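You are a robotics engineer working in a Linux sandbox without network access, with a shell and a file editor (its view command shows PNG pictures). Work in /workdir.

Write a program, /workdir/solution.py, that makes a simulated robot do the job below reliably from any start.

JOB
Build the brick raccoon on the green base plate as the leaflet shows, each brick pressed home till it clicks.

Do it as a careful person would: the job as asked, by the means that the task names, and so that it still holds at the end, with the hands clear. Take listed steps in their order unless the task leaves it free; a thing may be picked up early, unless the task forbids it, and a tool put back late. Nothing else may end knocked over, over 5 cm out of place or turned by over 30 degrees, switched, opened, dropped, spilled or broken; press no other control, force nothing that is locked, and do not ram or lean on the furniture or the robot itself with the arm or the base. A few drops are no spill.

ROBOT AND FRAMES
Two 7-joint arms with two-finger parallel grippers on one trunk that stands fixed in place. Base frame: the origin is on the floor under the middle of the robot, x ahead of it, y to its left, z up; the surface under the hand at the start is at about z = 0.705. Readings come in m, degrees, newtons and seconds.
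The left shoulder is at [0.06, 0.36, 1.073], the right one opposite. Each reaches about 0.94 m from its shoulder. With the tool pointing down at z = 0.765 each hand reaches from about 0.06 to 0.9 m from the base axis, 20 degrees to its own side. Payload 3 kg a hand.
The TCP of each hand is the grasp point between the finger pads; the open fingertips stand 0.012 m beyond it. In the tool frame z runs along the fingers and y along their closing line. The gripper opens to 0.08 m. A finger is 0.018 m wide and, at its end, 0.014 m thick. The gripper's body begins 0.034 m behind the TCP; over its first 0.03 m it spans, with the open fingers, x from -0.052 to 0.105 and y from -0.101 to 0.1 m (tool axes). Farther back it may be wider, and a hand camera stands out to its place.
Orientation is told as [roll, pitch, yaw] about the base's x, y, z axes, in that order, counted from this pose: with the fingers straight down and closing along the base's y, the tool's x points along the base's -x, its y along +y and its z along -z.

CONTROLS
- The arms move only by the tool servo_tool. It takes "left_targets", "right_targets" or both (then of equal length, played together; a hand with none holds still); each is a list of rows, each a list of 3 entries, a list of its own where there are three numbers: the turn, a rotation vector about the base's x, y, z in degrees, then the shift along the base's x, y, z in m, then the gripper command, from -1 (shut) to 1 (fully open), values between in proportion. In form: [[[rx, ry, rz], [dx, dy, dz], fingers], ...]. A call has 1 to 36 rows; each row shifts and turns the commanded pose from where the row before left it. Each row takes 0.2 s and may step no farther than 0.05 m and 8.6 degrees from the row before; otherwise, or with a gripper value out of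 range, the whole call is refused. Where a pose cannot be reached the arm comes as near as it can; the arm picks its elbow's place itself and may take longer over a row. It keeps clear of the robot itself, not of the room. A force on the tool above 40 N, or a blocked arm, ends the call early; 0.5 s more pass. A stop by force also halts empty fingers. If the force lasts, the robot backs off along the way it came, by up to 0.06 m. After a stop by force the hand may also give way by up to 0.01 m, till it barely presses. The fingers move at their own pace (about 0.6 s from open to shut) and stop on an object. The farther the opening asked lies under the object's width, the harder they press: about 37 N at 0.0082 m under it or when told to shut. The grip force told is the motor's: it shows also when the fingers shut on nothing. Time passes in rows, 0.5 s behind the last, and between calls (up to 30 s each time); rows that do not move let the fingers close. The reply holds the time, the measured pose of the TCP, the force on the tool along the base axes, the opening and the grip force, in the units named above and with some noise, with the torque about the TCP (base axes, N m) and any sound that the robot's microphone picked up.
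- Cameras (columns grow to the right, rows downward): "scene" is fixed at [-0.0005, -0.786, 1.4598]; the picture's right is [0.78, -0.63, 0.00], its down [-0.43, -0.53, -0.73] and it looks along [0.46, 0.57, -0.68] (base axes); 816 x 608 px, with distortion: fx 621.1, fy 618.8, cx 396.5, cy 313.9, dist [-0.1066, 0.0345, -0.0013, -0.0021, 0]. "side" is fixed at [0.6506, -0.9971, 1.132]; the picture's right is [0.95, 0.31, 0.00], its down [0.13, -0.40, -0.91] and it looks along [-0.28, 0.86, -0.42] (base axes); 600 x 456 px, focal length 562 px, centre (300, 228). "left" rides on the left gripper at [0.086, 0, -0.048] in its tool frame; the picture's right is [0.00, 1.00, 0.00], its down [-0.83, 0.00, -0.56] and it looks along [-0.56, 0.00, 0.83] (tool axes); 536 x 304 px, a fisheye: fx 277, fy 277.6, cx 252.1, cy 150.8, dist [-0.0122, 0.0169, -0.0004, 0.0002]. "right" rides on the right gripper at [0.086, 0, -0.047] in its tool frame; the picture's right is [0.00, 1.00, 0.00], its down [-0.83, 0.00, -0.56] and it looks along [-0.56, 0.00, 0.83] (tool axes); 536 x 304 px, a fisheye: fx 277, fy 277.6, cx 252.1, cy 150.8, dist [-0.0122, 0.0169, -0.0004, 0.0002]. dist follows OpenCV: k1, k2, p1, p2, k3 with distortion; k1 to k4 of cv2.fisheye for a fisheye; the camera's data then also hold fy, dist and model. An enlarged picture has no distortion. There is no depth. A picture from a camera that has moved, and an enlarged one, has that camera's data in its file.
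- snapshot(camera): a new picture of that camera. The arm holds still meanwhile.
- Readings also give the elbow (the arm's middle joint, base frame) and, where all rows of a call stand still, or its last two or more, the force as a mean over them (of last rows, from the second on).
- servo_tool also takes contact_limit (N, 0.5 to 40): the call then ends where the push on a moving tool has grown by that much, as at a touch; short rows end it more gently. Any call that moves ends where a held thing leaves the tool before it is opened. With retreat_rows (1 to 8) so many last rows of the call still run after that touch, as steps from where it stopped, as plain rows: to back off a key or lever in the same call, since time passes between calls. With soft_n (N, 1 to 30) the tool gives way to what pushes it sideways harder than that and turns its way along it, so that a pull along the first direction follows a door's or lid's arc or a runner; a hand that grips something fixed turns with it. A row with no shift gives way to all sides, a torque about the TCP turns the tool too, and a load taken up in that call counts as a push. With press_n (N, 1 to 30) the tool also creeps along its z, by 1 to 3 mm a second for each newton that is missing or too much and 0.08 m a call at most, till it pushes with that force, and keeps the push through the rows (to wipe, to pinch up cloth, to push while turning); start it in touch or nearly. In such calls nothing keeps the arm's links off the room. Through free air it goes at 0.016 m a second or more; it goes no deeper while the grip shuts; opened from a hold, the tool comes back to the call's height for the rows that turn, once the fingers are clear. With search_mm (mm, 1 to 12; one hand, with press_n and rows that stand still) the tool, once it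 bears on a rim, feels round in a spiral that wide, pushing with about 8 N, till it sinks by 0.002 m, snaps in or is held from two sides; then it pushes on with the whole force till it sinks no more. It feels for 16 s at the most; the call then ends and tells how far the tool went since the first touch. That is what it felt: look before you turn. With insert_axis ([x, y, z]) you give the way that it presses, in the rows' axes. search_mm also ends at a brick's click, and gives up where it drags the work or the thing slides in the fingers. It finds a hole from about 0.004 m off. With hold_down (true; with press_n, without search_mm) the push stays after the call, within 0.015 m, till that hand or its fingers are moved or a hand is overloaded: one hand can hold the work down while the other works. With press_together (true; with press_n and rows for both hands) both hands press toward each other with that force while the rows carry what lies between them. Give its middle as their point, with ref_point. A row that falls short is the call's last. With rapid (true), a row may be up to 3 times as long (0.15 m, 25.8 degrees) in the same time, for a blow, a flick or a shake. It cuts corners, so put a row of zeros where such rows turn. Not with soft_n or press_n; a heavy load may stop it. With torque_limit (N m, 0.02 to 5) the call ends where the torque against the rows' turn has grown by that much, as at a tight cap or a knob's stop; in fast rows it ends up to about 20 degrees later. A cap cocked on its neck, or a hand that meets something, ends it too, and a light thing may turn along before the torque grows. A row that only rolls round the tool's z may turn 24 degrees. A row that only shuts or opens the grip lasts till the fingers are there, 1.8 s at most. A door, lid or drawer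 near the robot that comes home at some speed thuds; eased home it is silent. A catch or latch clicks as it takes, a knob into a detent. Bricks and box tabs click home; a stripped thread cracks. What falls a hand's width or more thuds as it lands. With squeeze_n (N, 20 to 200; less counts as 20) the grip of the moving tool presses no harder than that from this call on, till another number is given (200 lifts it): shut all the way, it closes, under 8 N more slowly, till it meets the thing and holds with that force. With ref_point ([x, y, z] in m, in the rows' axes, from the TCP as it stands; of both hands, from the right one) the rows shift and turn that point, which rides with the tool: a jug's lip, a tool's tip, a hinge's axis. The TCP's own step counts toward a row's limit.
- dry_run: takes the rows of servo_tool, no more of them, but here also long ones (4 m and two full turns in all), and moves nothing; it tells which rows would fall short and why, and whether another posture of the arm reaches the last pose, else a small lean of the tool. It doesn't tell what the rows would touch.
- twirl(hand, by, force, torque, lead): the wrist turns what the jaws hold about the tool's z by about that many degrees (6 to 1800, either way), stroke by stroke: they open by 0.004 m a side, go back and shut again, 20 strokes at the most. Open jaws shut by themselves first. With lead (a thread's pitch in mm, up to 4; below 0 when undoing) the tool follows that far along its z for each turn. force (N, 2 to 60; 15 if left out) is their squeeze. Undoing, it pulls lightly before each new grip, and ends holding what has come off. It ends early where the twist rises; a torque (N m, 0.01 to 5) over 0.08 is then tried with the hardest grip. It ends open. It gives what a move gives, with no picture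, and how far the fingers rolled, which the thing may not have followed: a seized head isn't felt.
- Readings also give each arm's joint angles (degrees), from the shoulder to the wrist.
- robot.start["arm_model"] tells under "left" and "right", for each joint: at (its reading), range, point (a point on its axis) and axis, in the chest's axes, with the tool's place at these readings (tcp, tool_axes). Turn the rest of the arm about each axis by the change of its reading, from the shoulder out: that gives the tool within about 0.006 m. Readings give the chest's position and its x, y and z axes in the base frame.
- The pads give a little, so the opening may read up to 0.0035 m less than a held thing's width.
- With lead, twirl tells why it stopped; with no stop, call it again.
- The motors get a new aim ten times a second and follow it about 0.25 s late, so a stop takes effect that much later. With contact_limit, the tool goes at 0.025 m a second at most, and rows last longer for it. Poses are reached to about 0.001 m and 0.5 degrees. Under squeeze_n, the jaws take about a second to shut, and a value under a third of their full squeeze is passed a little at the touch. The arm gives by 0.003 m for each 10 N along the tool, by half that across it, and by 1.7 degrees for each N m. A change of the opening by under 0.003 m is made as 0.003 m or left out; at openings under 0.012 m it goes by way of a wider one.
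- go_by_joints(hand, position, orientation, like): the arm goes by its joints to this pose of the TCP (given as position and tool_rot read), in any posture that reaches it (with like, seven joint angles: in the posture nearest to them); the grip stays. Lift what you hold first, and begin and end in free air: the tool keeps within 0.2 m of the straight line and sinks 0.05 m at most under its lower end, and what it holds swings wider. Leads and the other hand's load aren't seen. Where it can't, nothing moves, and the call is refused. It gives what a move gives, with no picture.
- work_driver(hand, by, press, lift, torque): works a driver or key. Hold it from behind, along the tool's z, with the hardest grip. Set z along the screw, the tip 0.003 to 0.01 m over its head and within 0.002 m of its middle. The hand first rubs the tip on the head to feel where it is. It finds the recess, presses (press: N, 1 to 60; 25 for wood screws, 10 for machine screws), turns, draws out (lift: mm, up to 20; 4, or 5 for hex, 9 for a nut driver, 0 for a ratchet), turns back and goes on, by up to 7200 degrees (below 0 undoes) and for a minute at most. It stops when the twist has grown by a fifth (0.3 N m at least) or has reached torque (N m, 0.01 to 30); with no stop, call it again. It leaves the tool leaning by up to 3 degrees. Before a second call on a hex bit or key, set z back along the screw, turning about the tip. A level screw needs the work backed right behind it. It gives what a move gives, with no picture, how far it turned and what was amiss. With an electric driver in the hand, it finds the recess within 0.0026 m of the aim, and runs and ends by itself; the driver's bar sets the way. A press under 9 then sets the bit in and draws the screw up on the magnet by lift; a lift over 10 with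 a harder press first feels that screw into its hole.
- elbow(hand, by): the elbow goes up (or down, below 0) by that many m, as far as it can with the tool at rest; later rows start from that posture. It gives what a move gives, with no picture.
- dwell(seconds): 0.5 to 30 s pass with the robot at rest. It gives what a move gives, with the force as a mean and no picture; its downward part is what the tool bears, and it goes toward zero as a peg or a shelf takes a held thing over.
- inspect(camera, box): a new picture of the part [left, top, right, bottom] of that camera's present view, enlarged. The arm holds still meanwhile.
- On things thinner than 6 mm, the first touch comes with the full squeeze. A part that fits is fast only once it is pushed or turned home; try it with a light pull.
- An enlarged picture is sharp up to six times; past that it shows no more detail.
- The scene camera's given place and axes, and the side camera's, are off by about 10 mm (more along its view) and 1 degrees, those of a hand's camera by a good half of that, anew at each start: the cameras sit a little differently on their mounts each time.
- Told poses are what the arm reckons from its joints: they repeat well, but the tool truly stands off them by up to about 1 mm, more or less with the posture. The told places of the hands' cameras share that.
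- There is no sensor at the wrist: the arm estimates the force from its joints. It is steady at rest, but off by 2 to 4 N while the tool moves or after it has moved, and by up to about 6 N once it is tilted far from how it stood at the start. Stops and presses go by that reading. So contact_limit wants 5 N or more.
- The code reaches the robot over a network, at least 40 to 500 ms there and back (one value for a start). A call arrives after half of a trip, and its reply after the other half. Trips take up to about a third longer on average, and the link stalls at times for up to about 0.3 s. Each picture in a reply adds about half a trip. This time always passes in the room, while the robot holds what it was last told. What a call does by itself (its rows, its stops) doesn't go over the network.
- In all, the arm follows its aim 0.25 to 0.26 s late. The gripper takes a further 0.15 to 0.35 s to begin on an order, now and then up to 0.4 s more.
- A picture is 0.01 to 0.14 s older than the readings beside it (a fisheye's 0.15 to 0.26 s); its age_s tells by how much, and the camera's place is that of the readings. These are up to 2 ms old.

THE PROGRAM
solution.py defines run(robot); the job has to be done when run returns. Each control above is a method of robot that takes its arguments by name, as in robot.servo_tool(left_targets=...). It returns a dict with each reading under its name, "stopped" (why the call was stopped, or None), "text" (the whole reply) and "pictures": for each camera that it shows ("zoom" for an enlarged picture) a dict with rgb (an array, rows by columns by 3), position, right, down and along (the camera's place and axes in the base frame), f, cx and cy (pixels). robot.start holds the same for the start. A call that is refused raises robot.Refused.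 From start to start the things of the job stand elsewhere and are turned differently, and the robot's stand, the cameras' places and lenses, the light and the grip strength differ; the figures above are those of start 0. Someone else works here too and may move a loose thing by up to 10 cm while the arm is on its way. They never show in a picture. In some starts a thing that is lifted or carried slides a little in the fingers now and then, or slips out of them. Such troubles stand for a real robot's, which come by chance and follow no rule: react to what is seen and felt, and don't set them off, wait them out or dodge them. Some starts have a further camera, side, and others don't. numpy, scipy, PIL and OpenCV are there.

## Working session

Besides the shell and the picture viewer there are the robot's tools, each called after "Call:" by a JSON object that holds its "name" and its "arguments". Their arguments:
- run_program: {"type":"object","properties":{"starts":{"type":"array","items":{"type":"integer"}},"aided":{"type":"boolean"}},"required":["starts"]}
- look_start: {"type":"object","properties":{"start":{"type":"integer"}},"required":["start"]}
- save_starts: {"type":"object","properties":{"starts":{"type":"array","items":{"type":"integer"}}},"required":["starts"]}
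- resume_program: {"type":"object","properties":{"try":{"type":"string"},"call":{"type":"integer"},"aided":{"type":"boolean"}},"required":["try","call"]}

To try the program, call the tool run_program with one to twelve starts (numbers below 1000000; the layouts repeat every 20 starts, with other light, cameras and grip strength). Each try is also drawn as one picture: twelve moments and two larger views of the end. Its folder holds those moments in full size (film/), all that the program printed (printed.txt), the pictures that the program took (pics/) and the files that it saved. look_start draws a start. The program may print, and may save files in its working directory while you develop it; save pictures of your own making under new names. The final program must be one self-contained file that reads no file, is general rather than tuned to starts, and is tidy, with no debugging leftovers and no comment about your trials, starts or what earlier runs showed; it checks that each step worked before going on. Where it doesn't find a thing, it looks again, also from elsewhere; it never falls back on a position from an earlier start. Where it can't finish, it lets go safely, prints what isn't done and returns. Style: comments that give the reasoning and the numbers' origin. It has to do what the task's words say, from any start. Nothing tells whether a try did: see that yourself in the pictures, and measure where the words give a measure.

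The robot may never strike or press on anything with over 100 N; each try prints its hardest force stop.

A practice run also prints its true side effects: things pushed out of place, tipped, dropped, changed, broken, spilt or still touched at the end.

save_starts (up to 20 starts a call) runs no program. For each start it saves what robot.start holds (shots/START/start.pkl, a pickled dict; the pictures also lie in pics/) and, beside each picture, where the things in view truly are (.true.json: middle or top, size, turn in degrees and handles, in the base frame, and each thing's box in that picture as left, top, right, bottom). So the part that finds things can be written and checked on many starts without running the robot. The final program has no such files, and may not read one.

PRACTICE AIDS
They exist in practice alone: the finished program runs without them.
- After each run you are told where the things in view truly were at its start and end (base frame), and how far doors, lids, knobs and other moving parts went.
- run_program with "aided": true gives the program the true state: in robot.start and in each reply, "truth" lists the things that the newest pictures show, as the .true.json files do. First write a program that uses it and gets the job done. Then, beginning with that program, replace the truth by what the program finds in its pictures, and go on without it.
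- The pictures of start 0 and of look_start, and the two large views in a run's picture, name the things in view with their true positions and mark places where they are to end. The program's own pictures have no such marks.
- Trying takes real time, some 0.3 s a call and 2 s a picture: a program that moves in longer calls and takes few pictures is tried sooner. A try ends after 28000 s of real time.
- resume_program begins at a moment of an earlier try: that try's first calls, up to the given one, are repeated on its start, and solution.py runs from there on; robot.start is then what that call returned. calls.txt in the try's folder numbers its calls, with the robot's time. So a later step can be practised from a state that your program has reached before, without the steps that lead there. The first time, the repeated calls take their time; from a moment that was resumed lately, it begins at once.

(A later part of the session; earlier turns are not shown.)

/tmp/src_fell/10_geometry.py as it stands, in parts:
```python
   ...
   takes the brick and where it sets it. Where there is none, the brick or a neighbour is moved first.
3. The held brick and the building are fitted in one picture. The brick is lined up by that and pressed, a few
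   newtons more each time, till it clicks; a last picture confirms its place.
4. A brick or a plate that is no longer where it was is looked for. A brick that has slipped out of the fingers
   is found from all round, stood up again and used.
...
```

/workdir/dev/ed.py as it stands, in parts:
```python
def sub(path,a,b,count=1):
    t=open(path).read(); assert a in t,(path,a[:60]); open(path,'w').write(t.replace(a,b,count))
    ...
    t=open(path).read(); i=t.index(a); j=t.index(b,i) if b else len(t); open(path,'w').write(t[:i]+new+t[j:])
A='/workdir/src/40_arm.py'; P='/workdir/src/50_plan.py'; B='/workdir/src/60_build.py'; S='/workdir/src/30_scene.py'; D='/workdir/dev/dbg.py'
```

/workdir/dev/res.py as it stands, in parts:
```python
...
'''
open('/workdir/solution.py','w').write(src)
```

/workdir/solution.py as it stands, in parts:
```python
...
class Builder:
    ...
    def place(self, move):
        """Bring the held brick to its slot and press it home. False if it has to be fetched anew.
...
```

```bash
cd /workdir && cat src/28_strays.py src/50_plan.py | cut -c1-200 | head -330
```

```text
# ---- Finding fallen bricks

class AllRound:
    """Views of one place from several sides, for finding a fallen brick there, whichever way up it lies."""

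    CUBE_TURNS = Rotation.create_group("O")
    # The search, stage by stage: how far off an edge still counts (pixels of 0.7 mm), how many poses go on, and
    # how often each of them is shaken.
    STAGES = ((6, 3000, 8), (6, 600, 25), (3, 150, 50), (1, 40, 80))

    def __init__(self, sights, point, known, colour):
        self.sights, self.point, self.known, self.colour = sights, point, known, colour
        self.layers = []
        for colours in sights:
            edges = EdgeMaps(colours.view, point)
            view = edges.view
            # The bounds on the brightness are wide, as a black face may glare and a light one lie in shadow.
            shade = colours.brightness / colours.level
            body = colours.neutral & (shade < 0.55 if colour == "black" else shade > 0.33)
            green, body = (cv2.resize(mask.astype(np.float32), view.rgb.shape[:2], interpolation=cv2.INTER_AREA)
                           for mask in (colours.green, body))
            # Where a known brick shows, the fallen one may be before or behind it: that speaks for neither.
            taken = np.zeros(green.shape, bool)
            for solid, T in known:
                taken |= silhouette(view, solid, T, 1.5 * MM) & (solid is not SHAPES["plate"])
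            maps, spread = edges.maps * ~taken * (cv2.blur(green, (5, 5)) < 0.9), {}
            for reach in range(1, 7):
                spread[reach] = np.maximum(maps, 0.35 * taken).astype(np.float32)
                maps = np.array([0.15 * m + 0.85 * cv2.dilate(m, np.ones((3, 3))) for m in maps])
            body[taken] = 0.5
            self.layers.append((view, spread, cv2.GaussianBlur(body, (0, 0), 2)))

    @staticmethod
    def pixels(view, q):
        """Rows and columns of points in the camera's frame."""
        return tuple((q[..., k] / q[..., 2] * np.float32(view.f) + np.float32(view.centre[k] + 0.5))
                     .astype(np.int32).clip(0, len(view.rgb) - 1) for k in (1, 0))

    def rate(self, model, turns, middles, reach):
        """How well edges and colours bear out the model, for each of its turns about and places of its middle."""
        solid, total = model.parts[0][0], 0.0
        use = model.stud < (0 if reach > 1 else np.inf)
        points = np.vstack([model.points[use] - solid.middle, 0.75 * (solid.corners - solid.middle), [(0, 0, 0)]])
        count, holes = use.sum(), model.stud[use] >= 0
        for view, spread, body in self.layers:
            axes = (turns.as_matrix().transpose(0, 2, 1) @ view.pose[:3, :3]).astype(np.float32)
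            centres = ((middles - view.eye) @ view.pose[:3, :3]).astype(np.float32)
            q = points.astype(np.float32) @ axes + centres[:, None]
            rows, columns = self.pixels(view, q)
            along = model.tangents[use].astype(np.float32) @ axes
            along = along[..., :2] - q[:, :count, :2] * (along[..., 2:] / q[:, :count, 2:])
            layer = EdgeMaps.layer(along[..., 0], -along[..., 1], holes)
            sight = -(axes @ unit(centres)[..., None])[..., 0]
            facing = np.maximum(sight @ model.face_a[use].T, sight @ model.face_b[use].T) > model.least_slant[use]
            total += (spread[reach][layer, rows[:, :count], columns[:, :count]] * facing).sum(1) / facing.sum(1)
            total += 0.5 * body[rows[:, count:], columns[:, count:]].mean(1)
        return total

    def places(self, floor):
        """Random places for a brick's middle: off the floor, outside the known things, and in the brick's colour."""
        places = self.point + CHANCE.uniform(-0.07, 0.07, (300000, 3))
        places = places[places[:, 2] > floor + 7 * MM]
        colour = sum(body[self.pixels(view, (places - view.eye) @ view.pose[:3, :3])] for view, _, body in self.layers)
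        places = places[np.argsort(-colour)[:15000]]
        for solid, T in self.known:
            places = places[solid.outside(carry(inverse(T), places)) > 6 * MM]
        return places[:2000]

    def guess(self, solid, places):
        """The solid's likeliest pose, from random ones that are shaken at random and keep what rates better."""
        sparse, middles = Model([(solid, np.eye(4))], 8 * MM, 6), places.repeat(10, 0)
        turns = Rotation.from_quat(CHANCE.normal(size=(len(middles), 4)))
        for reach, count, shakes in self.STAGES:
            ratings = self.rate(sparse, turns, middles, reach)
            best = np.argsort(-ratings)[:count]
            ratings, turns, middles, count = ratings[best], turns[best], middles[best], len(best)
            for _ in range(shakes):
                steps = CHANCE.normal(size=(2, count, 3)) * CHANCE.uniform(0.12, 0.6, (2, count, 1)) * (reach + 1) * MM
                # Now and then a pose is laid on another face, as the outline may fit that way too.
                flips = self.CUBE_TURNS[CHANCE.integers(24, size=count)].as_rotvec() * (CHANCE.random((count, 1)) < 0.2)
                turned = Rotation.from_rotvec(steps[0] / solid.high[0]) * turns * Rotation.from_rotvec(flips)
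                rated = self.rate(sparse, turned, middles + steps[1], reach)
                better = (rated > ratings)[:, None]
                turns = Rotation.from_quat(np.where(better, turned.as_quat(), turns.as_quat()))
                middles, ratings = middles + better * steps[1], np.maximum(rated, ratings)
        return pose(middles[ratings.argmax()], turns[int(ratings.argmax())].as_matrix()) @ pose(-solid.middle)

    def judge(self, shape, start):
        """Fit a guess. Returns the evidence for it, summed as in weigh, and the brick."""
        model, views = MODELS[shape], [colours.view for colours in self.sights]
        T = fit_model(model, start, views, [2 * MM] * 3 + [5] * 3, reach=2 * MM, blockers=self.known).pose
        # The arm's poses err by up to 1 mm, differently for each view; so each view is judged with that leeway.
        fits = [fit_model(model, T, [view], [0.7 * MM] * 3 + [0.5] * 3, blockers=self.known) for view in views]
        support = np.concatenate([fit.support for fit in fits] + [[0.0]])
        core = carry(T, 0.7 * SHAPES[shape].corners + 0.3 * SHAPES[shape].centre)
        if any(solid.outside(carry(inverse(place), core)).min() < 0 for solid, place in self.known):
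            support[:] = 0      # it can't lie inside something else, whose edges it has only borrowed
        brick = Brick(shape, T, float(support.mean()), views[0].pixel_size(self.point), SHADES[self.colour])
        return (support - 0.5).sum(), brick

    def find(self, shape, floor):
        """A brick of this shape, or None. A right pose has over 0.6 of its edges borne out, a wrong one about 0.4."""
        solid, places, judged = SHAPES[shape], self.places(floor), []
        if not len(places):
            return None
        # Turned over, a brick has the same edges; only the holes in its studs tell the two ways apart.
        over = pose(solid.middle, turn((1, 0, 0), 180)) @ pose(-solid.middle)
        for _ in range(3):
            start = self.guess(solid, places)
            judged += [self.judge(shape, start), self.judge(shape, start @ over)]
            brick = max(judged, key=lambda item: item[0])[1]
            if brick.quality > 0.66:
                break
        return brick if brick.quality > 0.56 else None


# ---- Choosing grips and ways

TIP = 12 * MM           # the fingertips stand so far beyond the TCP
HOVER = 30 * MM         # a brick this far over its seat clears the studs of its neighbours by 6 mm
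RELEASE = 7 * MM        # the fingers open by this much to let go


@functools.lru_cache(None)
def hand_points(opening):
    """Points on the hand's underside, in the tool frame. The sizes are from pictures of one hand taken by the other."""
    half = opening / 2
    patches = [(-0.0095, 0.0095, sign * half, sign * (half + 0.0155), TIP, 0.005) for sign in (1, -1)]        # pads
    patches += [(-0.011, 0.011, sign * half, sign * (half + 0.027), -0.012, 0.011) for sign in (1, -1)]      # knuckles
    patches += [(-0.03, 0.03, -0.102, 0.102, -0.034, 0.02),         # housing
                (-0.052, 0.105, -0.022, 0.022, -0.036, 0.022),      # camera, and the plug on the other side
                (-0.055, 0.055, -0.06, 0.06, -0.1, 0.03)]           # wrist
    return np.array([(x, y, z) for x0, x1, y0, y1, z, step in patches
                     for x in np.linspace(x0, x1, int(np.ceil(abs(x1 - x0) / step)) + 1)
                     for y in np.linspace(y0, y1, int(np.ceil(abs(y1 - y0) / step)) + 1)])


# A way to hold a brick: the TCP's pose in the brick's frame. Only a firm grip is fit to press with. In one that is
# askew to the brick's faces, the brick turns as the fingers shut.
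Grip = collections.namedtuple("Grip", "pose width cost firm askew", defaults=(False, False))


def upright_grips(shape):
    """Fingertips 7.5 mm over a brick's underside pass the studs it is pressed onto. At 10.8 mm they pass the rim
    beside a brick in a tray, at 15.8 mm beside one on the table. A slope's low lip takes them at 2.5 mm."""
    grips = []
    for quarter in range(4):
        along, across = SHAPES[shape].high[[quarter % 2, 1 - quarter % 2]]
        lipped = shape == "slope" and quarter % 2
        offsets = np.arange(-int(along / (6 * MM)), int(along / (6 * MM)) + 1) * 5 * MM
        for tips, offset in itertools.product([2.5 * MM] if lipped else [7.5 * MM, 10.8 * MM, 15.8 * MM], offsets):
            T = pose(yaw=90 * quarter) @ tool_pose((offset, 0, tips + TIP))
            on_roof = shape == "slope" and not lipped and T[0, 3] > (12 * MM - tips) * 1.3 + 5 * MM
            if across < 0.03 and not on_roof:
                cost = abs(tips - 7.5 * MM) / (3 * MM) + abs(offset) / (8 * MM)
                grips.append(Grip(T, round(2 * (across + BEVEL), 4), cost, offset == 0 and 7 * MM < tips < 11 * MM))
    return sorted(grips, key=lambda grip: grip.cost)


GRIPS = {shape: upright_grips(shape) for shape in QUARTERS}
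FIRM_GRIPS = {shape: [grip for grip in grips if grip.firm] for shape, grips in GRIPS.items()}


@functools.lru_cache(None)
def stray_grips(shape):
    """Grips from all sides, for a fallen brick: across each of its axes that the fingers span, 10 degrees apart.

    The pads hold 6 mm beyond the TCP, on faces that lie opposite each other, and the brick stays 6 mm off the housing.
    """
    solid, grips = SHAPES[shape], []
    half, low, high = solid.high - solid.middle, solid.hull.min(0), solid.hull.max(0)
    for closing in np.eye(3)[high - low < 0.06]:
        for pinch in solid.middle + lattice(*half * (1 - closing), step=5 * MM):
            if (solid.outside(pinch + np.outer([0, 1, -1], closing * (half - MM))) > [-4 * MM, 0, 0]).any():
                continue
            between = pinch + closing * ((low + high) / 2 - pinch)
            for angle, y in itertools.product(range(0, 360, 10), (closing, -closing)):
                z = turn(closing, angle) @ np.roll(closing, 1)
                T = pose(between - 6 * MM * z, np.array([np.cross(y, z), y, z]).T)
                if carry(inverse(T), solid.hull)[:, 2].min() > -0.028:
                    width = round(closing @ (high - low) + 2 * BEVEL, 4)
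                    grips.append(Grip(T, width, 2 * norm((pinch - solid.middle) / half)))
    return grips


def askew_grips(brick):
    """Grips from above with any heading, for a brick so near the building that the hand only fits in alongside."""
    points, grips = carry(brick.pose, MODELS[brick.shape].points), []
    centre = np.append(carry(brick.pose, brick.solid.centre)[:2], points[:, 2].min())
    for yaw, pitch, offset in itertools.product(range(0, 360, 10), (0, -25, 25, -44, 44), (0, -6 * MM, 6 * MM)):
        frame, tool = pose(centre, yaw=yaw) @ pose((offset, 0, 0)), tool_pose((0, 0, 0), 0, pitch)
        level = carry(inverse(frame), points)
        across = level[np.abs(level[:, 0]) < 0.022, 1]      # what the fingers pass as they come down, leaning
        lift = 4 * MM - carry(tool, hand_points(0.04))[:, 2].min()
        tool = frame @ pose((0, (across.min() + across.max()) / 2, lift)) @ tool
        if np.ptp(across) < 0.066:
            cost = np.ptp(across) / (5 * MM) + abs(pitch) / 20 + abs(offset) / (3 * MM) + CHANCE.random()
            grips.append(Grip(inverse(brick.pose) @ tool, round(np.ptp(across), 3), cost, askew=True))
    return grips


# How many more moves it takes to stand a brick up from each of its faces, in the order of the solid's normals.
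# A move turns it a quarter round the fingers' closing line, and the fingers don't span a 2x6 lengthwise.
MOVES_LEFT = {"2x2": (0, 1, 2, 1, 1, 1), "2x3": (0, 1, 2, 1, 1, 1), "2x6": (0, 1, 2, 1, 2, 2),
              "slope": (0, 2, 2, 2, 1, 1, 1)}
# The hand may pitch from 45 degrees with its camera down to 55 with it up; beyond that the wrist's joints end.
PITCHES = np.arange(-45, 56, 5)

# A way to lay a held brick down: the moves that are left then, the hand's pitch and its TCP's height over the floor.
Laying = collections.namedtuple("Laying", "cost left pitch height")


def within_lean(tool):
    """Whether the hand's pitch is within PITCHES and its closing line within 30 degrees of level."""
    return -0.71 < tool[2, 0] < 0.82 and abs(tool[2, 1]) < 0.5 and tool[2, 2] < -0.57


def laying(shape, grip):
    """The best laying from this grip. It has to work with 10 degrees more or less too, and the less fall the better."""
    solid, angles = SHAPES[shape], np.radians(PITCHES + np.array([[0], [-10], [10]]))
    downs = np.stack([-np.sin(angles), 0 * angles, np.cos(angles)], -1) @ grip.pose[:3, :3].T
    faces, down = solid.face_under(downs), downs[0]
    left = np.array(MOVES_LEFT[shape])[faces].max(0)
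    hand = carry(grip.pose, hand_points(grip.width + RELEASE))
    floor = np.maximum((solid.hull @ down.T).max(0), (hand @ down.T).max(0) + 4 * MM)
    fall = floor - solid.offsets[faces[0]] - (down - solid.normals[faces[0]]) @ solid.centre
    costs = 20 * left + fall / (1.5 * MM) + np.abs(PITCHES) / 30
    best = costs.argmin()
    return Laying(costs[best], left[best], PITCHES[best], floor[best] - down[best] @ grip.pose[:3, 3])


@functools.lru_cache(None)
def turning_grips(shape, face):
    """The best grips with which a brick that lies flat on this face can be brought nearer to upright."""
    solid, grips = SHAPES[shape], []
    lying = solid.settled(pose(axes=Rotation.align_vectors([-UP], [solid.normals[face]])[0].as_matrix()), 0.0)
    for grip in stray_grips(shape):
        tool = lying @ grip.pose
        if within_lean(tool) and carry(tool, hand_points(grip.width))[:, 2].min() > 2 * MM:
            way = laying(shape, grip)
            if way.left < MOVES_LEFT[shape][face]:
                grips.append(grip._replace(cost=grip.cost + way.cost - 20 * way.left))
    return sorted(grips, key=lambda grip: grip.cost)[:12]


class Move:
    """An arm takes a brick by a grip and brings it to `goal`: its slot, or (slot None) a free spot."""

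    def __init__(self, arm, brick, grip, opening, cost, goal=None, slot=None):
        self.arm, self.brick, self.grip, self.opening = arm, brick, grip, opening
        self.cost, self.goal, self.slot = cost, goal, slot

    def to(self, goal, cost, slot=None):
        return Move(self.arm, self.brick, self.grip, self.opening, self.cost + cost, goal, slot)


def cheapest(moves):
    return min(moves, key=lambda move: move.cost, default=None)


class Planner:
    """Chooses the brick, the arm and the grip. Costs count about one for each millimetre of room that is lacking."""

    def __init__(self, scene, arms):
        self.scene, self.arms = scene, arms

    def strain(self, arm, tool, points):
        """What speaks against this pose: a stretched arm, a wound-up wrist, the leaflet or toys near the hand."""
        near = clearance(points, self.scene.clutter)
        return (max(0.0, 0.04 - arm.slack(tool)) / 0.01 + max(0.0, abs(arm.twist(tool)) - 110) / 20
                + 3 * max(0.0, -arm.sign * tool[1, 3]) + max(0.0, 0.01 - near) / (1.5 * MM))

    def gets_to(self, arm, tool, boxes):
        """Whether the arm reaches the pose, and with the hand leaning, its wrist stays clear too."""
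        return within_lean(tool) and arm.reaches(tool) and not (
            leans(tool) and clearance(arm.spine(tool), np.vstack([boxes, self.scene.clutter])) < 0.06)

    def holds(self, brick, boxes, grips=None):
        """The moves that get hold of a brick among the boxes, by any grip or by one of those given."""
        if grips is None:
            grips = stray_grips(brick.shape) if brick.stray else GRIPS[brick.shape]
        near = boxes[level_gaps(brick.middle[None], boxes)[0] < 0.17]
        near = np.vstack([near, self.scene.floors()]) if brick.stray else near
        for grip in grips:
            tool = brick.pose @ grip.pose
            arms = [arm for arm in self.arms if self.gets_to(arm, tool, boxes)]
            if not arms:
                continue
            # The fingers open as far as leaves equal room inside and outside of them.
            room, opening = max((min(gap, clearance(carry(tool, hand_points(grip.width + 2 * gap)), near)),
                                 grip.width + 2 * gap) for gap in (2 * MM, 3 * MM, 4.5 * MM))
            if room > 1.3 * MM:
                for arm in arms:
                    strain = self.strain(arm, tool, carry(tool, hand_points(opening)))
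                    yield Move(arm, brick, grip, opening, grip.cost + max(0.0, 3.3 - room / MM) * 2 + strain)

    def landing(self, move, goal, boxes):
        """The cost of letting go of the move's brick at this pose, or None if the hand can't get there."""
        tool = goal @ move.grip.pose
        if not self.gets_to(move.arm, tool, boxes):
            return None
        points = carry(tool, hand_points(move.grip.width + RELEASE))
        return self.strain(move.arm, tool, points) if clearance(points, boxes) > 1.5 * MM else None

    def others(self, *bricks):
        return [other for other in self.scene.loose if other not in bricks]

    def seatings(self, move, slot, boxes):
        """The ways in which a held brick goes into the slot."""
        for quarter in range(0, 4, QUARTERS[slot.shape]):
            goal = self.scene.plate @ slot.pose @ pose(yaw=90 * quarter)
            cost = self.landing(move, goal, boxes)
            if cost is not None:
                yield move.to(goal, cost, slot)

    def direct(self, brick, slot, boxes):
        """The best move that brings the brick into the slot in one grip, or None."""
        return cheapest(seating for move in self.holds(brick, boxes, FIRM_GRIPS[brick.shape])
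                        for seating in self.seatings(move, slot, boxes))

    def spots(self, radius, near, boxes):
        """Places with so much room, nearest first. All lie between the trays' outer corners, so on the table."""
        scene = self.scene
        corners = [carry(T, lattice(1, 1, step=1) * np.append(TRAY_HALF, 0)) for T in scene.trays]
        corners = np.vstack(corners + [brick.middle for brick in scene.loose] + [near, scene.plate[:3, 3]])
        outline = cv2.convexHull(corners[:, :2].astype(np.float32))
        grid = level_grid(scene.plate[:3, 3], (0.3, 0.6), 0.015, scene.table).reshape(-1, 3)
        grid = grid[level_gaps(grid, np.vstack([boxes, scene.clutter])).min(1) > radius]
```

```bash
cd /workdir && cat src/28_strays.py src/50_plan.py | sed -n '331,530p'
```

```text
        grid = [spot for spot in grid if cv2.pointPolygonTest(outline, (spot[0], spot[1]), True) > 0.02]
        return sorted((np.append(spot[:2], scene.floor_at(spot)) for spot in grid), key=lambda spot: norm(spot - near))

    def shift(self, brick, serves, moves=None):
        """A move that sets the brick down where `serves(brick there, boxes)` holds."""
        if brick.stray:
            return self.rescue(brick)
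        boxes = self.scene.boxes(self.others(brick))
        moves = sorted(self.holds(brick, boxes) if moves is None else moves, key=lambda move: move.cost)
        moves = [move for arm in self.arms for move in [m for m in moves if m.arm is arm][:4]]
        room, obstacles = 15 * MM, np.vstack([boxes, self.scene.clutter])
        footprint = lattice(*brick.solid.high[:2], step=5 * MM)
        spots = self.spots(brick.solid.high[1] + room, 0.5 * (brick.middle + self.scene.plate[:3, 3]), boxes)
        best, tried = None, []
        for spot in spots if moves else []:
            if any(norm(spot - other) < 0.04 for other in tried):
                continue
            goals = {yaw: pose(spot, yaw=yaw_of(brick.pose) + yaw) for yaw in (0, 45, -45, 90, -90, 135, -135, 180)}
            goals = {yaw: T for yaw, T in goals.items() if level_gaps(carry(T, footprint), obstacles).min() > room}
            tried += [spot] if goals else []
            for yaw, goal in goals.items():
                there = Brick(brick.shape, goal, 1, 0, 0)
                costs = [self.landing(move, goal, boxes) for move in moves]
                move = cheapest(move.to(goal, cost + abs(yaw) / 180 + len(tried) / 4)
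                                for move, cost in zip(moves, costs) if cost is not None)
                if move and (best is None or move.cost < best.cost):
                    after = serves(there, boxes)
                    if after and (best is None or move.cost + after.cost < best.cost):
                        best = move.to(move.goal, after.cost)
            if best and best.cost < min(move.cost for move in moves) + len(tried) / 4 + 1.5:
                break
        return best

    def roomy_spots(self, brick, boxes):
        """Some free places with their costs; a leaning hand wants 0.11 m of room round it."""
        spots, chosen = np.array(self.spots(0.035, brick.middle, boxes)).reshape(-1, 3), []
        rooms = level_gaps(spots, np.vstack([boxes, self.scene.clutter])).min(1)
        costs = (0.11 - rooms).clip(0) / 0.02 + np.linalg.norm(spots - brick.middle, axis=1) / 0.15
        for index in costs.argsort():
            if len(chosen) < 20 and all(norm(spots[index] - spot) > 0.04 for _, spot in chosen):
                chosen.append((costs[index], spots[index]))
        return chosen

    def sequel(self, brick, goal, boxes):
        """The next hold on a fallen brick once it has been let go at the goal, or None."""
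        there = Brick(brick.shape, brick.solid.settled(goal, self.scene.floor_at(goal[:3, 3])), 1, 0, 0)
        face = int(brick.solid.face_under(-goal[2, :3]))
        there.stray = face > 0
        if level_gaps(carry(there.pose, there.solid.hull), boxes).min() < 0.012:
            return None
        grips = turning_grips(brick.shape, face) if there.stray else FIRM_GRIPS[brick.shape]
        return cheapest(self.holds(there, boxes, grips))

    def rescue(self, brick):
        """A move that lays a fallen brick on a roomy spot, as near to upright as the hand can turn it."""
        boxes, kinds = self.scene.boxes(self.others(brick)), collections.defaultdict(list)
        for move in self.holds(brick, boxes):
            way = laying(brick.shape, move.grip)
            lean = np.degrees(np.arccos(-(brick.pose @ move.grip.pose)[2, 2].clip(-1, 1)))
            # A little chance in the cost keeps a try that has failed from being made the same way again.
            kinds[move.arm, way.left].append((move.to(None, way.cost + lean / 30 + CHANCE.random()), way))
        # To carry it off without turning it is of use only where the hand has no room to lean.
        fewest = min((left for _, left in kinds), default=0)
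        choices = [choice for (_, left), kind in kinds.items() if left == fewest
                   for choice in sorted(kind, key=lambda choice: choice[0].cost)[:5]]
        options = []
        for (move, way), (cost, spot), lift, yaw in itertools.product(choices, self.roomy_spots(brick, boxes),
                                                                      (0, 0.012), range(0, 360, 30)):
            goal = tool_pose(spot + (way.height + lift) * UP, yaw, way.pitch) @ inverse(move.grip.pose)
            options.append(move.to(goal, cost + lift / (1.5 * MM)))
        ground, best = np.vstack([boxes, self.scene.floors()]), None
        for option in sorted(options, key=lambda option: option.cost):
            if best and best.cost < option.cost + 3:
                break
            strain = self.landing(option, option.goal, ground)
            after = strain is not None and self.sequel(brick, option.goal, boxes)
            if after:
                best = cheapest(filter(None, (best, option.to(option.goal, strain + after.cost / 3))))
        return best

    def drag_off(self, brick):
        """The last resort for a brick that offers no hold: take it askew, and put it on a roomy spot as it lies."""
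        boxes = self.scene.boxes(self.others(brick))
        hold = cheapest(self.holds(brick, boxes, askew_grips(brick)))
        if hold is None or any(self.holds(brick, boxes)):
            return None
        foot = np.append(brick.middle[:2], carry(brick.pose, brick.solid.hull)[:, 2].min())
        moves = []
        for (cost, spot), yaw in itertools.product(self.roomy_spots(brick, boxes), range(-180, 180, 45)):
            goal = pose(spot, yaw=yaw) @ pose(-foot) @ brick.pose
            strain = self.landing(hold, goal, boxes)
            if strain is not None:
                moves.append(hold.to(goal, 100 + cost + strain + abs(yaw) / 180))
        return cheapest(moves)

    def stays_handy(self, brick, boxes):
        """A hold that the brick will still offer beside the finished raccoon."""
        finished = np.vstack([boxes, self.scene.boxes([], RACCOON)])
        return cheapest(self.holds(brick, finished, FIRM_GRIPS[brick.shape]))

    def free_up(self, bricks, serves):
        """A move that sets one of the bricks down where it serves, or else takes a neighbour out of its way."""
        move = cheapest(filter(None, (self.shift(brick, serves) for brick in bricks)))
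        pairs = [(brick, other) for brick in bricks for other in self.others(brick)
                 if norm(other.middle - brick.middle) < 0.11]
        pairs.sort(key=lambda pair: (not any(self.holds(pair[0], self.scene.boxes(self.others(*pair)))),
                                     norm(pair[0].middle - pair[1].middle)))
        for brick, other in pairs:
            apart = 0.11 * brick.stray
            move = move or self.shift(other, lambda there, boxes: norm(there.middle - brick.middle) > apart
                                      and self.stays_handy(there, boxes))
        return move or cheapest(filter(None, map(self.drag_off, bricks)))

    def next_move(self, slot):
        """The next move toward filling the slot, or None."""
        scene = self.scene
        # A fallen brick may lie in the way or on the building, so it is seen to first.
        move = self.free_up([brick for brick in scene.loose if brick.stray], self.stays_handy)
        if move:
            return move
        standing = [brick for brick in scene.loose if not brick.stray]
        bricks = [brick for brick in standing if (brick.colour, brick.shape) == (slot.colour, slot.shape)]
        directs = list(filter(None, (self.direct(brick, slot, scene.boxes(self.others(brick))) for brick in bricks)))
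        # Once the building has grown by this brick, the hand may not get down beside it any more.
        now, grown = scene.boxes([]), scene.boxes([], scene.built + [slot])
        apart = {brick: min(norm(brick.middle - scene.plate[:3, 3]), 0.25) for brick in standing}
        for brick in standing:
            if apart[brick] < 0.2 and any(self.holds(brick, now)) and not any(self.holds(brick, grown)):
                move = cheapest(move for move in directs if move.brick is brick)
                move = move or self.free_up([brick], self.stays_handy)
                if move:
                    return move
        # Bricks near the plate go first for the same reason.
        move = min(directs, key=lambda move: move.cost + 10 * apart[move.brick], default=None)
        if move and move.cost < 12:
            return move
        detour = self.free_up(bricks, lambda there, boxes: self.direct(there, slot, boxes))
        return detour if detour and (move is None or detour.cost + 6 < move.cost) else move

    def thumb(self, slot, offset, active):
        """The arm and the pose in which its shut fingertips stand on a built brick's studs; both None if none do."""
        studs = self.scene.plate @ slot.pose @ pose(slot.solid.studs.mean(0) + [offset, 0, 0])
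        boxes, choices = self.scene.boxes(), []
        for quarter, arm in itertools.product(range(4), self.arms):
            tool = studs @ tool_pose((0, 0, TIP + MM), 90 * quarter)      # by touch, they reach 1 mm farther
            points = carry(tool, hand_points(SHUT))
            if arm.reaches(tool) and clearance(points + 2 * MM * UP, boxes) > 2.5 * MM:
                turning = abs(arm.twist(tool) - arm.twist(arm.tool)) / 180
                choices.append((self.strain(arm, tool, points) + turning + 2 * (arm is not active), arm, tool))
        return min(choices, key=lambda choice: choice[0])[1:] if choices else (None, None)

    def face(self):
        """The plate looks the same turned half round; build the way round that is easier on the arms."""
        def effort(plate):
            total = 0.0
            for slot, arm in itertools.product(RACCOON, self.arms):
                tools = [plate @ pose(slot.pose[:3, 3], yaw=yaw) @ GRIPS["2x2"][0].pose for yaw in (0, 180)]
                total += min(self.strain(arm, tool, carry(tool, hand_points(0.04))) + 10 * (not arm.reaches(tool))
                             for tool in tools)
            return total

        self.scene.plate = min((self.scene.plate, self.scene.plate @ pose(yaw=180)), key=effort)

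    def route(self, arm, goal, load):
        """Poses of a way to the goal that keeps as low as the things on the table allow.

        load: points of what the hand holds, in the tool frame. The hand turns on the way, or before it sets out,
        or short of the goal, whichever keeps it lowest.
        """
        scene, start = self.scene, arm.aim
        points = np.vstack([hand_points(round(max(arm.width, arm.opening), 3)), load])
        boxes = scene.boxes()
        short = pose(unit((arm.shoulder - goal[:3, 3]) * [1, 1, 0]) * 0.07) @ goal
        ways = []
        for stops in ([goal], [pose(start[:3, 3], goal[:3, :3]), goal], [short, goal]):
            way = [start]
            for stop in stops:
                way += arm.between(way[-1], stop, 0.035)
            heights = []
            for T in way:
                hand = carry(T, points)
                # With a leaning hand this high, the wrist passes over everything.
                lacking = [scene.table + (0.2 if leans(T) else 0.035) - hand[:, 2].min(), 0.0]
                for group, beside, over in ((boxes, 0.02, 5 * MM), (scene.clutter, 0.0, 0.0)):
                    lacking.append((group[:, 5] + over - hand[:, 2:])[level_gaps(hand, group) < beside].max(initial=0))
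                heights.append(T[2, 3] + max(lacking))
            # Each height is reached a step early, and by a ramp of 0.03 m a step.
            count = np.arange(len(way))
            heights = (np.array(heights) - 0.03 * (np.abs(count - count[:, None]) - 1).clip(0)).max(1)
            raised = [pose(np.append(T[:2, 3], z), T[:3, :3]) for T, z in zip(way, heights)]
            ways.append((heights.max() + 0.002 * len(way), raised))
        way = min(ways, key=lambda item: item[0])[1]
        return arm.between(start, way[0], 0.035) + way[1:] + arm.between(way[-1], goal, 0.035)
```

```bash
cd /workdir && cat > /tmp/e2.py <<'EOF'
import sys; sys.path.insert(0,'/workdir/dev')
from ed import *
G='/workdir/src/10_geometry.py'
sub(G,'''3. The held brick and the building are fitted in one picture. The brick is lined up by that and pressed, a few
   newtons more each time, till it clicks; a last picture confirms its place.
4. A brick''','''3. The held brick and the building are fitted in one picture. The brick is lined up by that, pressed a few
   newtons harder each time and rocked if need be. If it hasn't clicked by then, the shut fingertips push it home.
4. A brick counts as built once it has clicked and a picture shows it in its place. A joint that pops open is
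   pushed shut again.
5. A brick''')
EOF
python /tmp/e2.py; ./mk.sh; head -18 solution.py; awk 'length>120' solution.py | wc -l
python - <<'EOF'
import ast,re,collections
src=open('/workdir/solution.py').read(); t=ast.parse(src)
names=collections.Counter(re.findall(r'[A-Za-z_][A-Za-z_0-9]*',re.sub(r'""".*?"""|#.*?\n','\n',src,flags=re.S)))
defs=[]
for n in ast.walk(t):
    if isinstance(n,(ast.FunctionDef,ast.ClassDef)): defs.append(n.name)
    if isinstance(n,ast.Import): defs+=[(a.asname or a.name) for a in n.names]
    if isinstance(n,ast.ImportFrom): defs+=[a.name for a in n.names]
    if isinstance(n,ast.Attribute) and isinstance(n.ctx,ast.Store): defs.append(n.attr)
for n in t.body:
    if isinstance(n,ast.Assign): defs+=[x.id for x in n.targets if isinstance(x,ast.Name)]
print('once:',[d for d in set(defs) if names[d]<2])
# unused locals and arguments
for f in ast.walk(t):
    if isinstance(f,ast.FunctionDef):
        st={n.id for n in ast.walk(f) if isinstance(n,ast.Name) and isinstance(n.ctx,ast.Store)}|{a.arg for a in f.args.args}
        ld={n.id for n in ast.walk(f) if isinstance(n,ast.Name) and isinstance(n.ctx,ast.Load)}
        u=st-ld-{'_','self','cls'}
        if u: print(f.name,u)
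EOF
grep -n -i "trial\|debug\|start [0-9]\|earlier run\|open(\|pickle\|truth\|print(" solution.py
```

```text
2359 solution.py
"""Builds the brick raccoon on the green base plate, with the cameras on the hands.

1. Each hand's camera is calibrated on the bare plate. Views from above then give the trays, the loose bricks
   and the other things on the table.
2. For each place in the leaflet, a brick, an arm and a grip are chosen so that the hand has room both where it
   takes the brick and where it sets it. Where there is none, the brick or a neighbour is moved first.
3. The held brick and the building are fitted in one picture. The brick is lined up by that, pressed a few
   newtons harder each time and rocked if need be. If it hasn't clicked by then, the shut fingertips push it home.
4. A brick counts as built once it has clicked and a picture shows it in its place. A joint that pops open is
   pushed shut again.
5. A brick or a plate that is no longer where it was is looked for. A brick that has slipped out of the fingers
   is found from all round, stood up again and used.

Lengths are in metres and angles in degrees. A pose is a 4 x 4 matrix, in the base frame unless said otherwise.
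"""
import collections
import contextlib
import functools
0
once: ['run', '__str__']
2354:        print("The raccoon is built; all its bricks have clicked.")
2357:        print(f"Not finished: {reason}.", *(f"Not built: {slot}." for slot in RACCOON if slot not in built), sep="\n")
```

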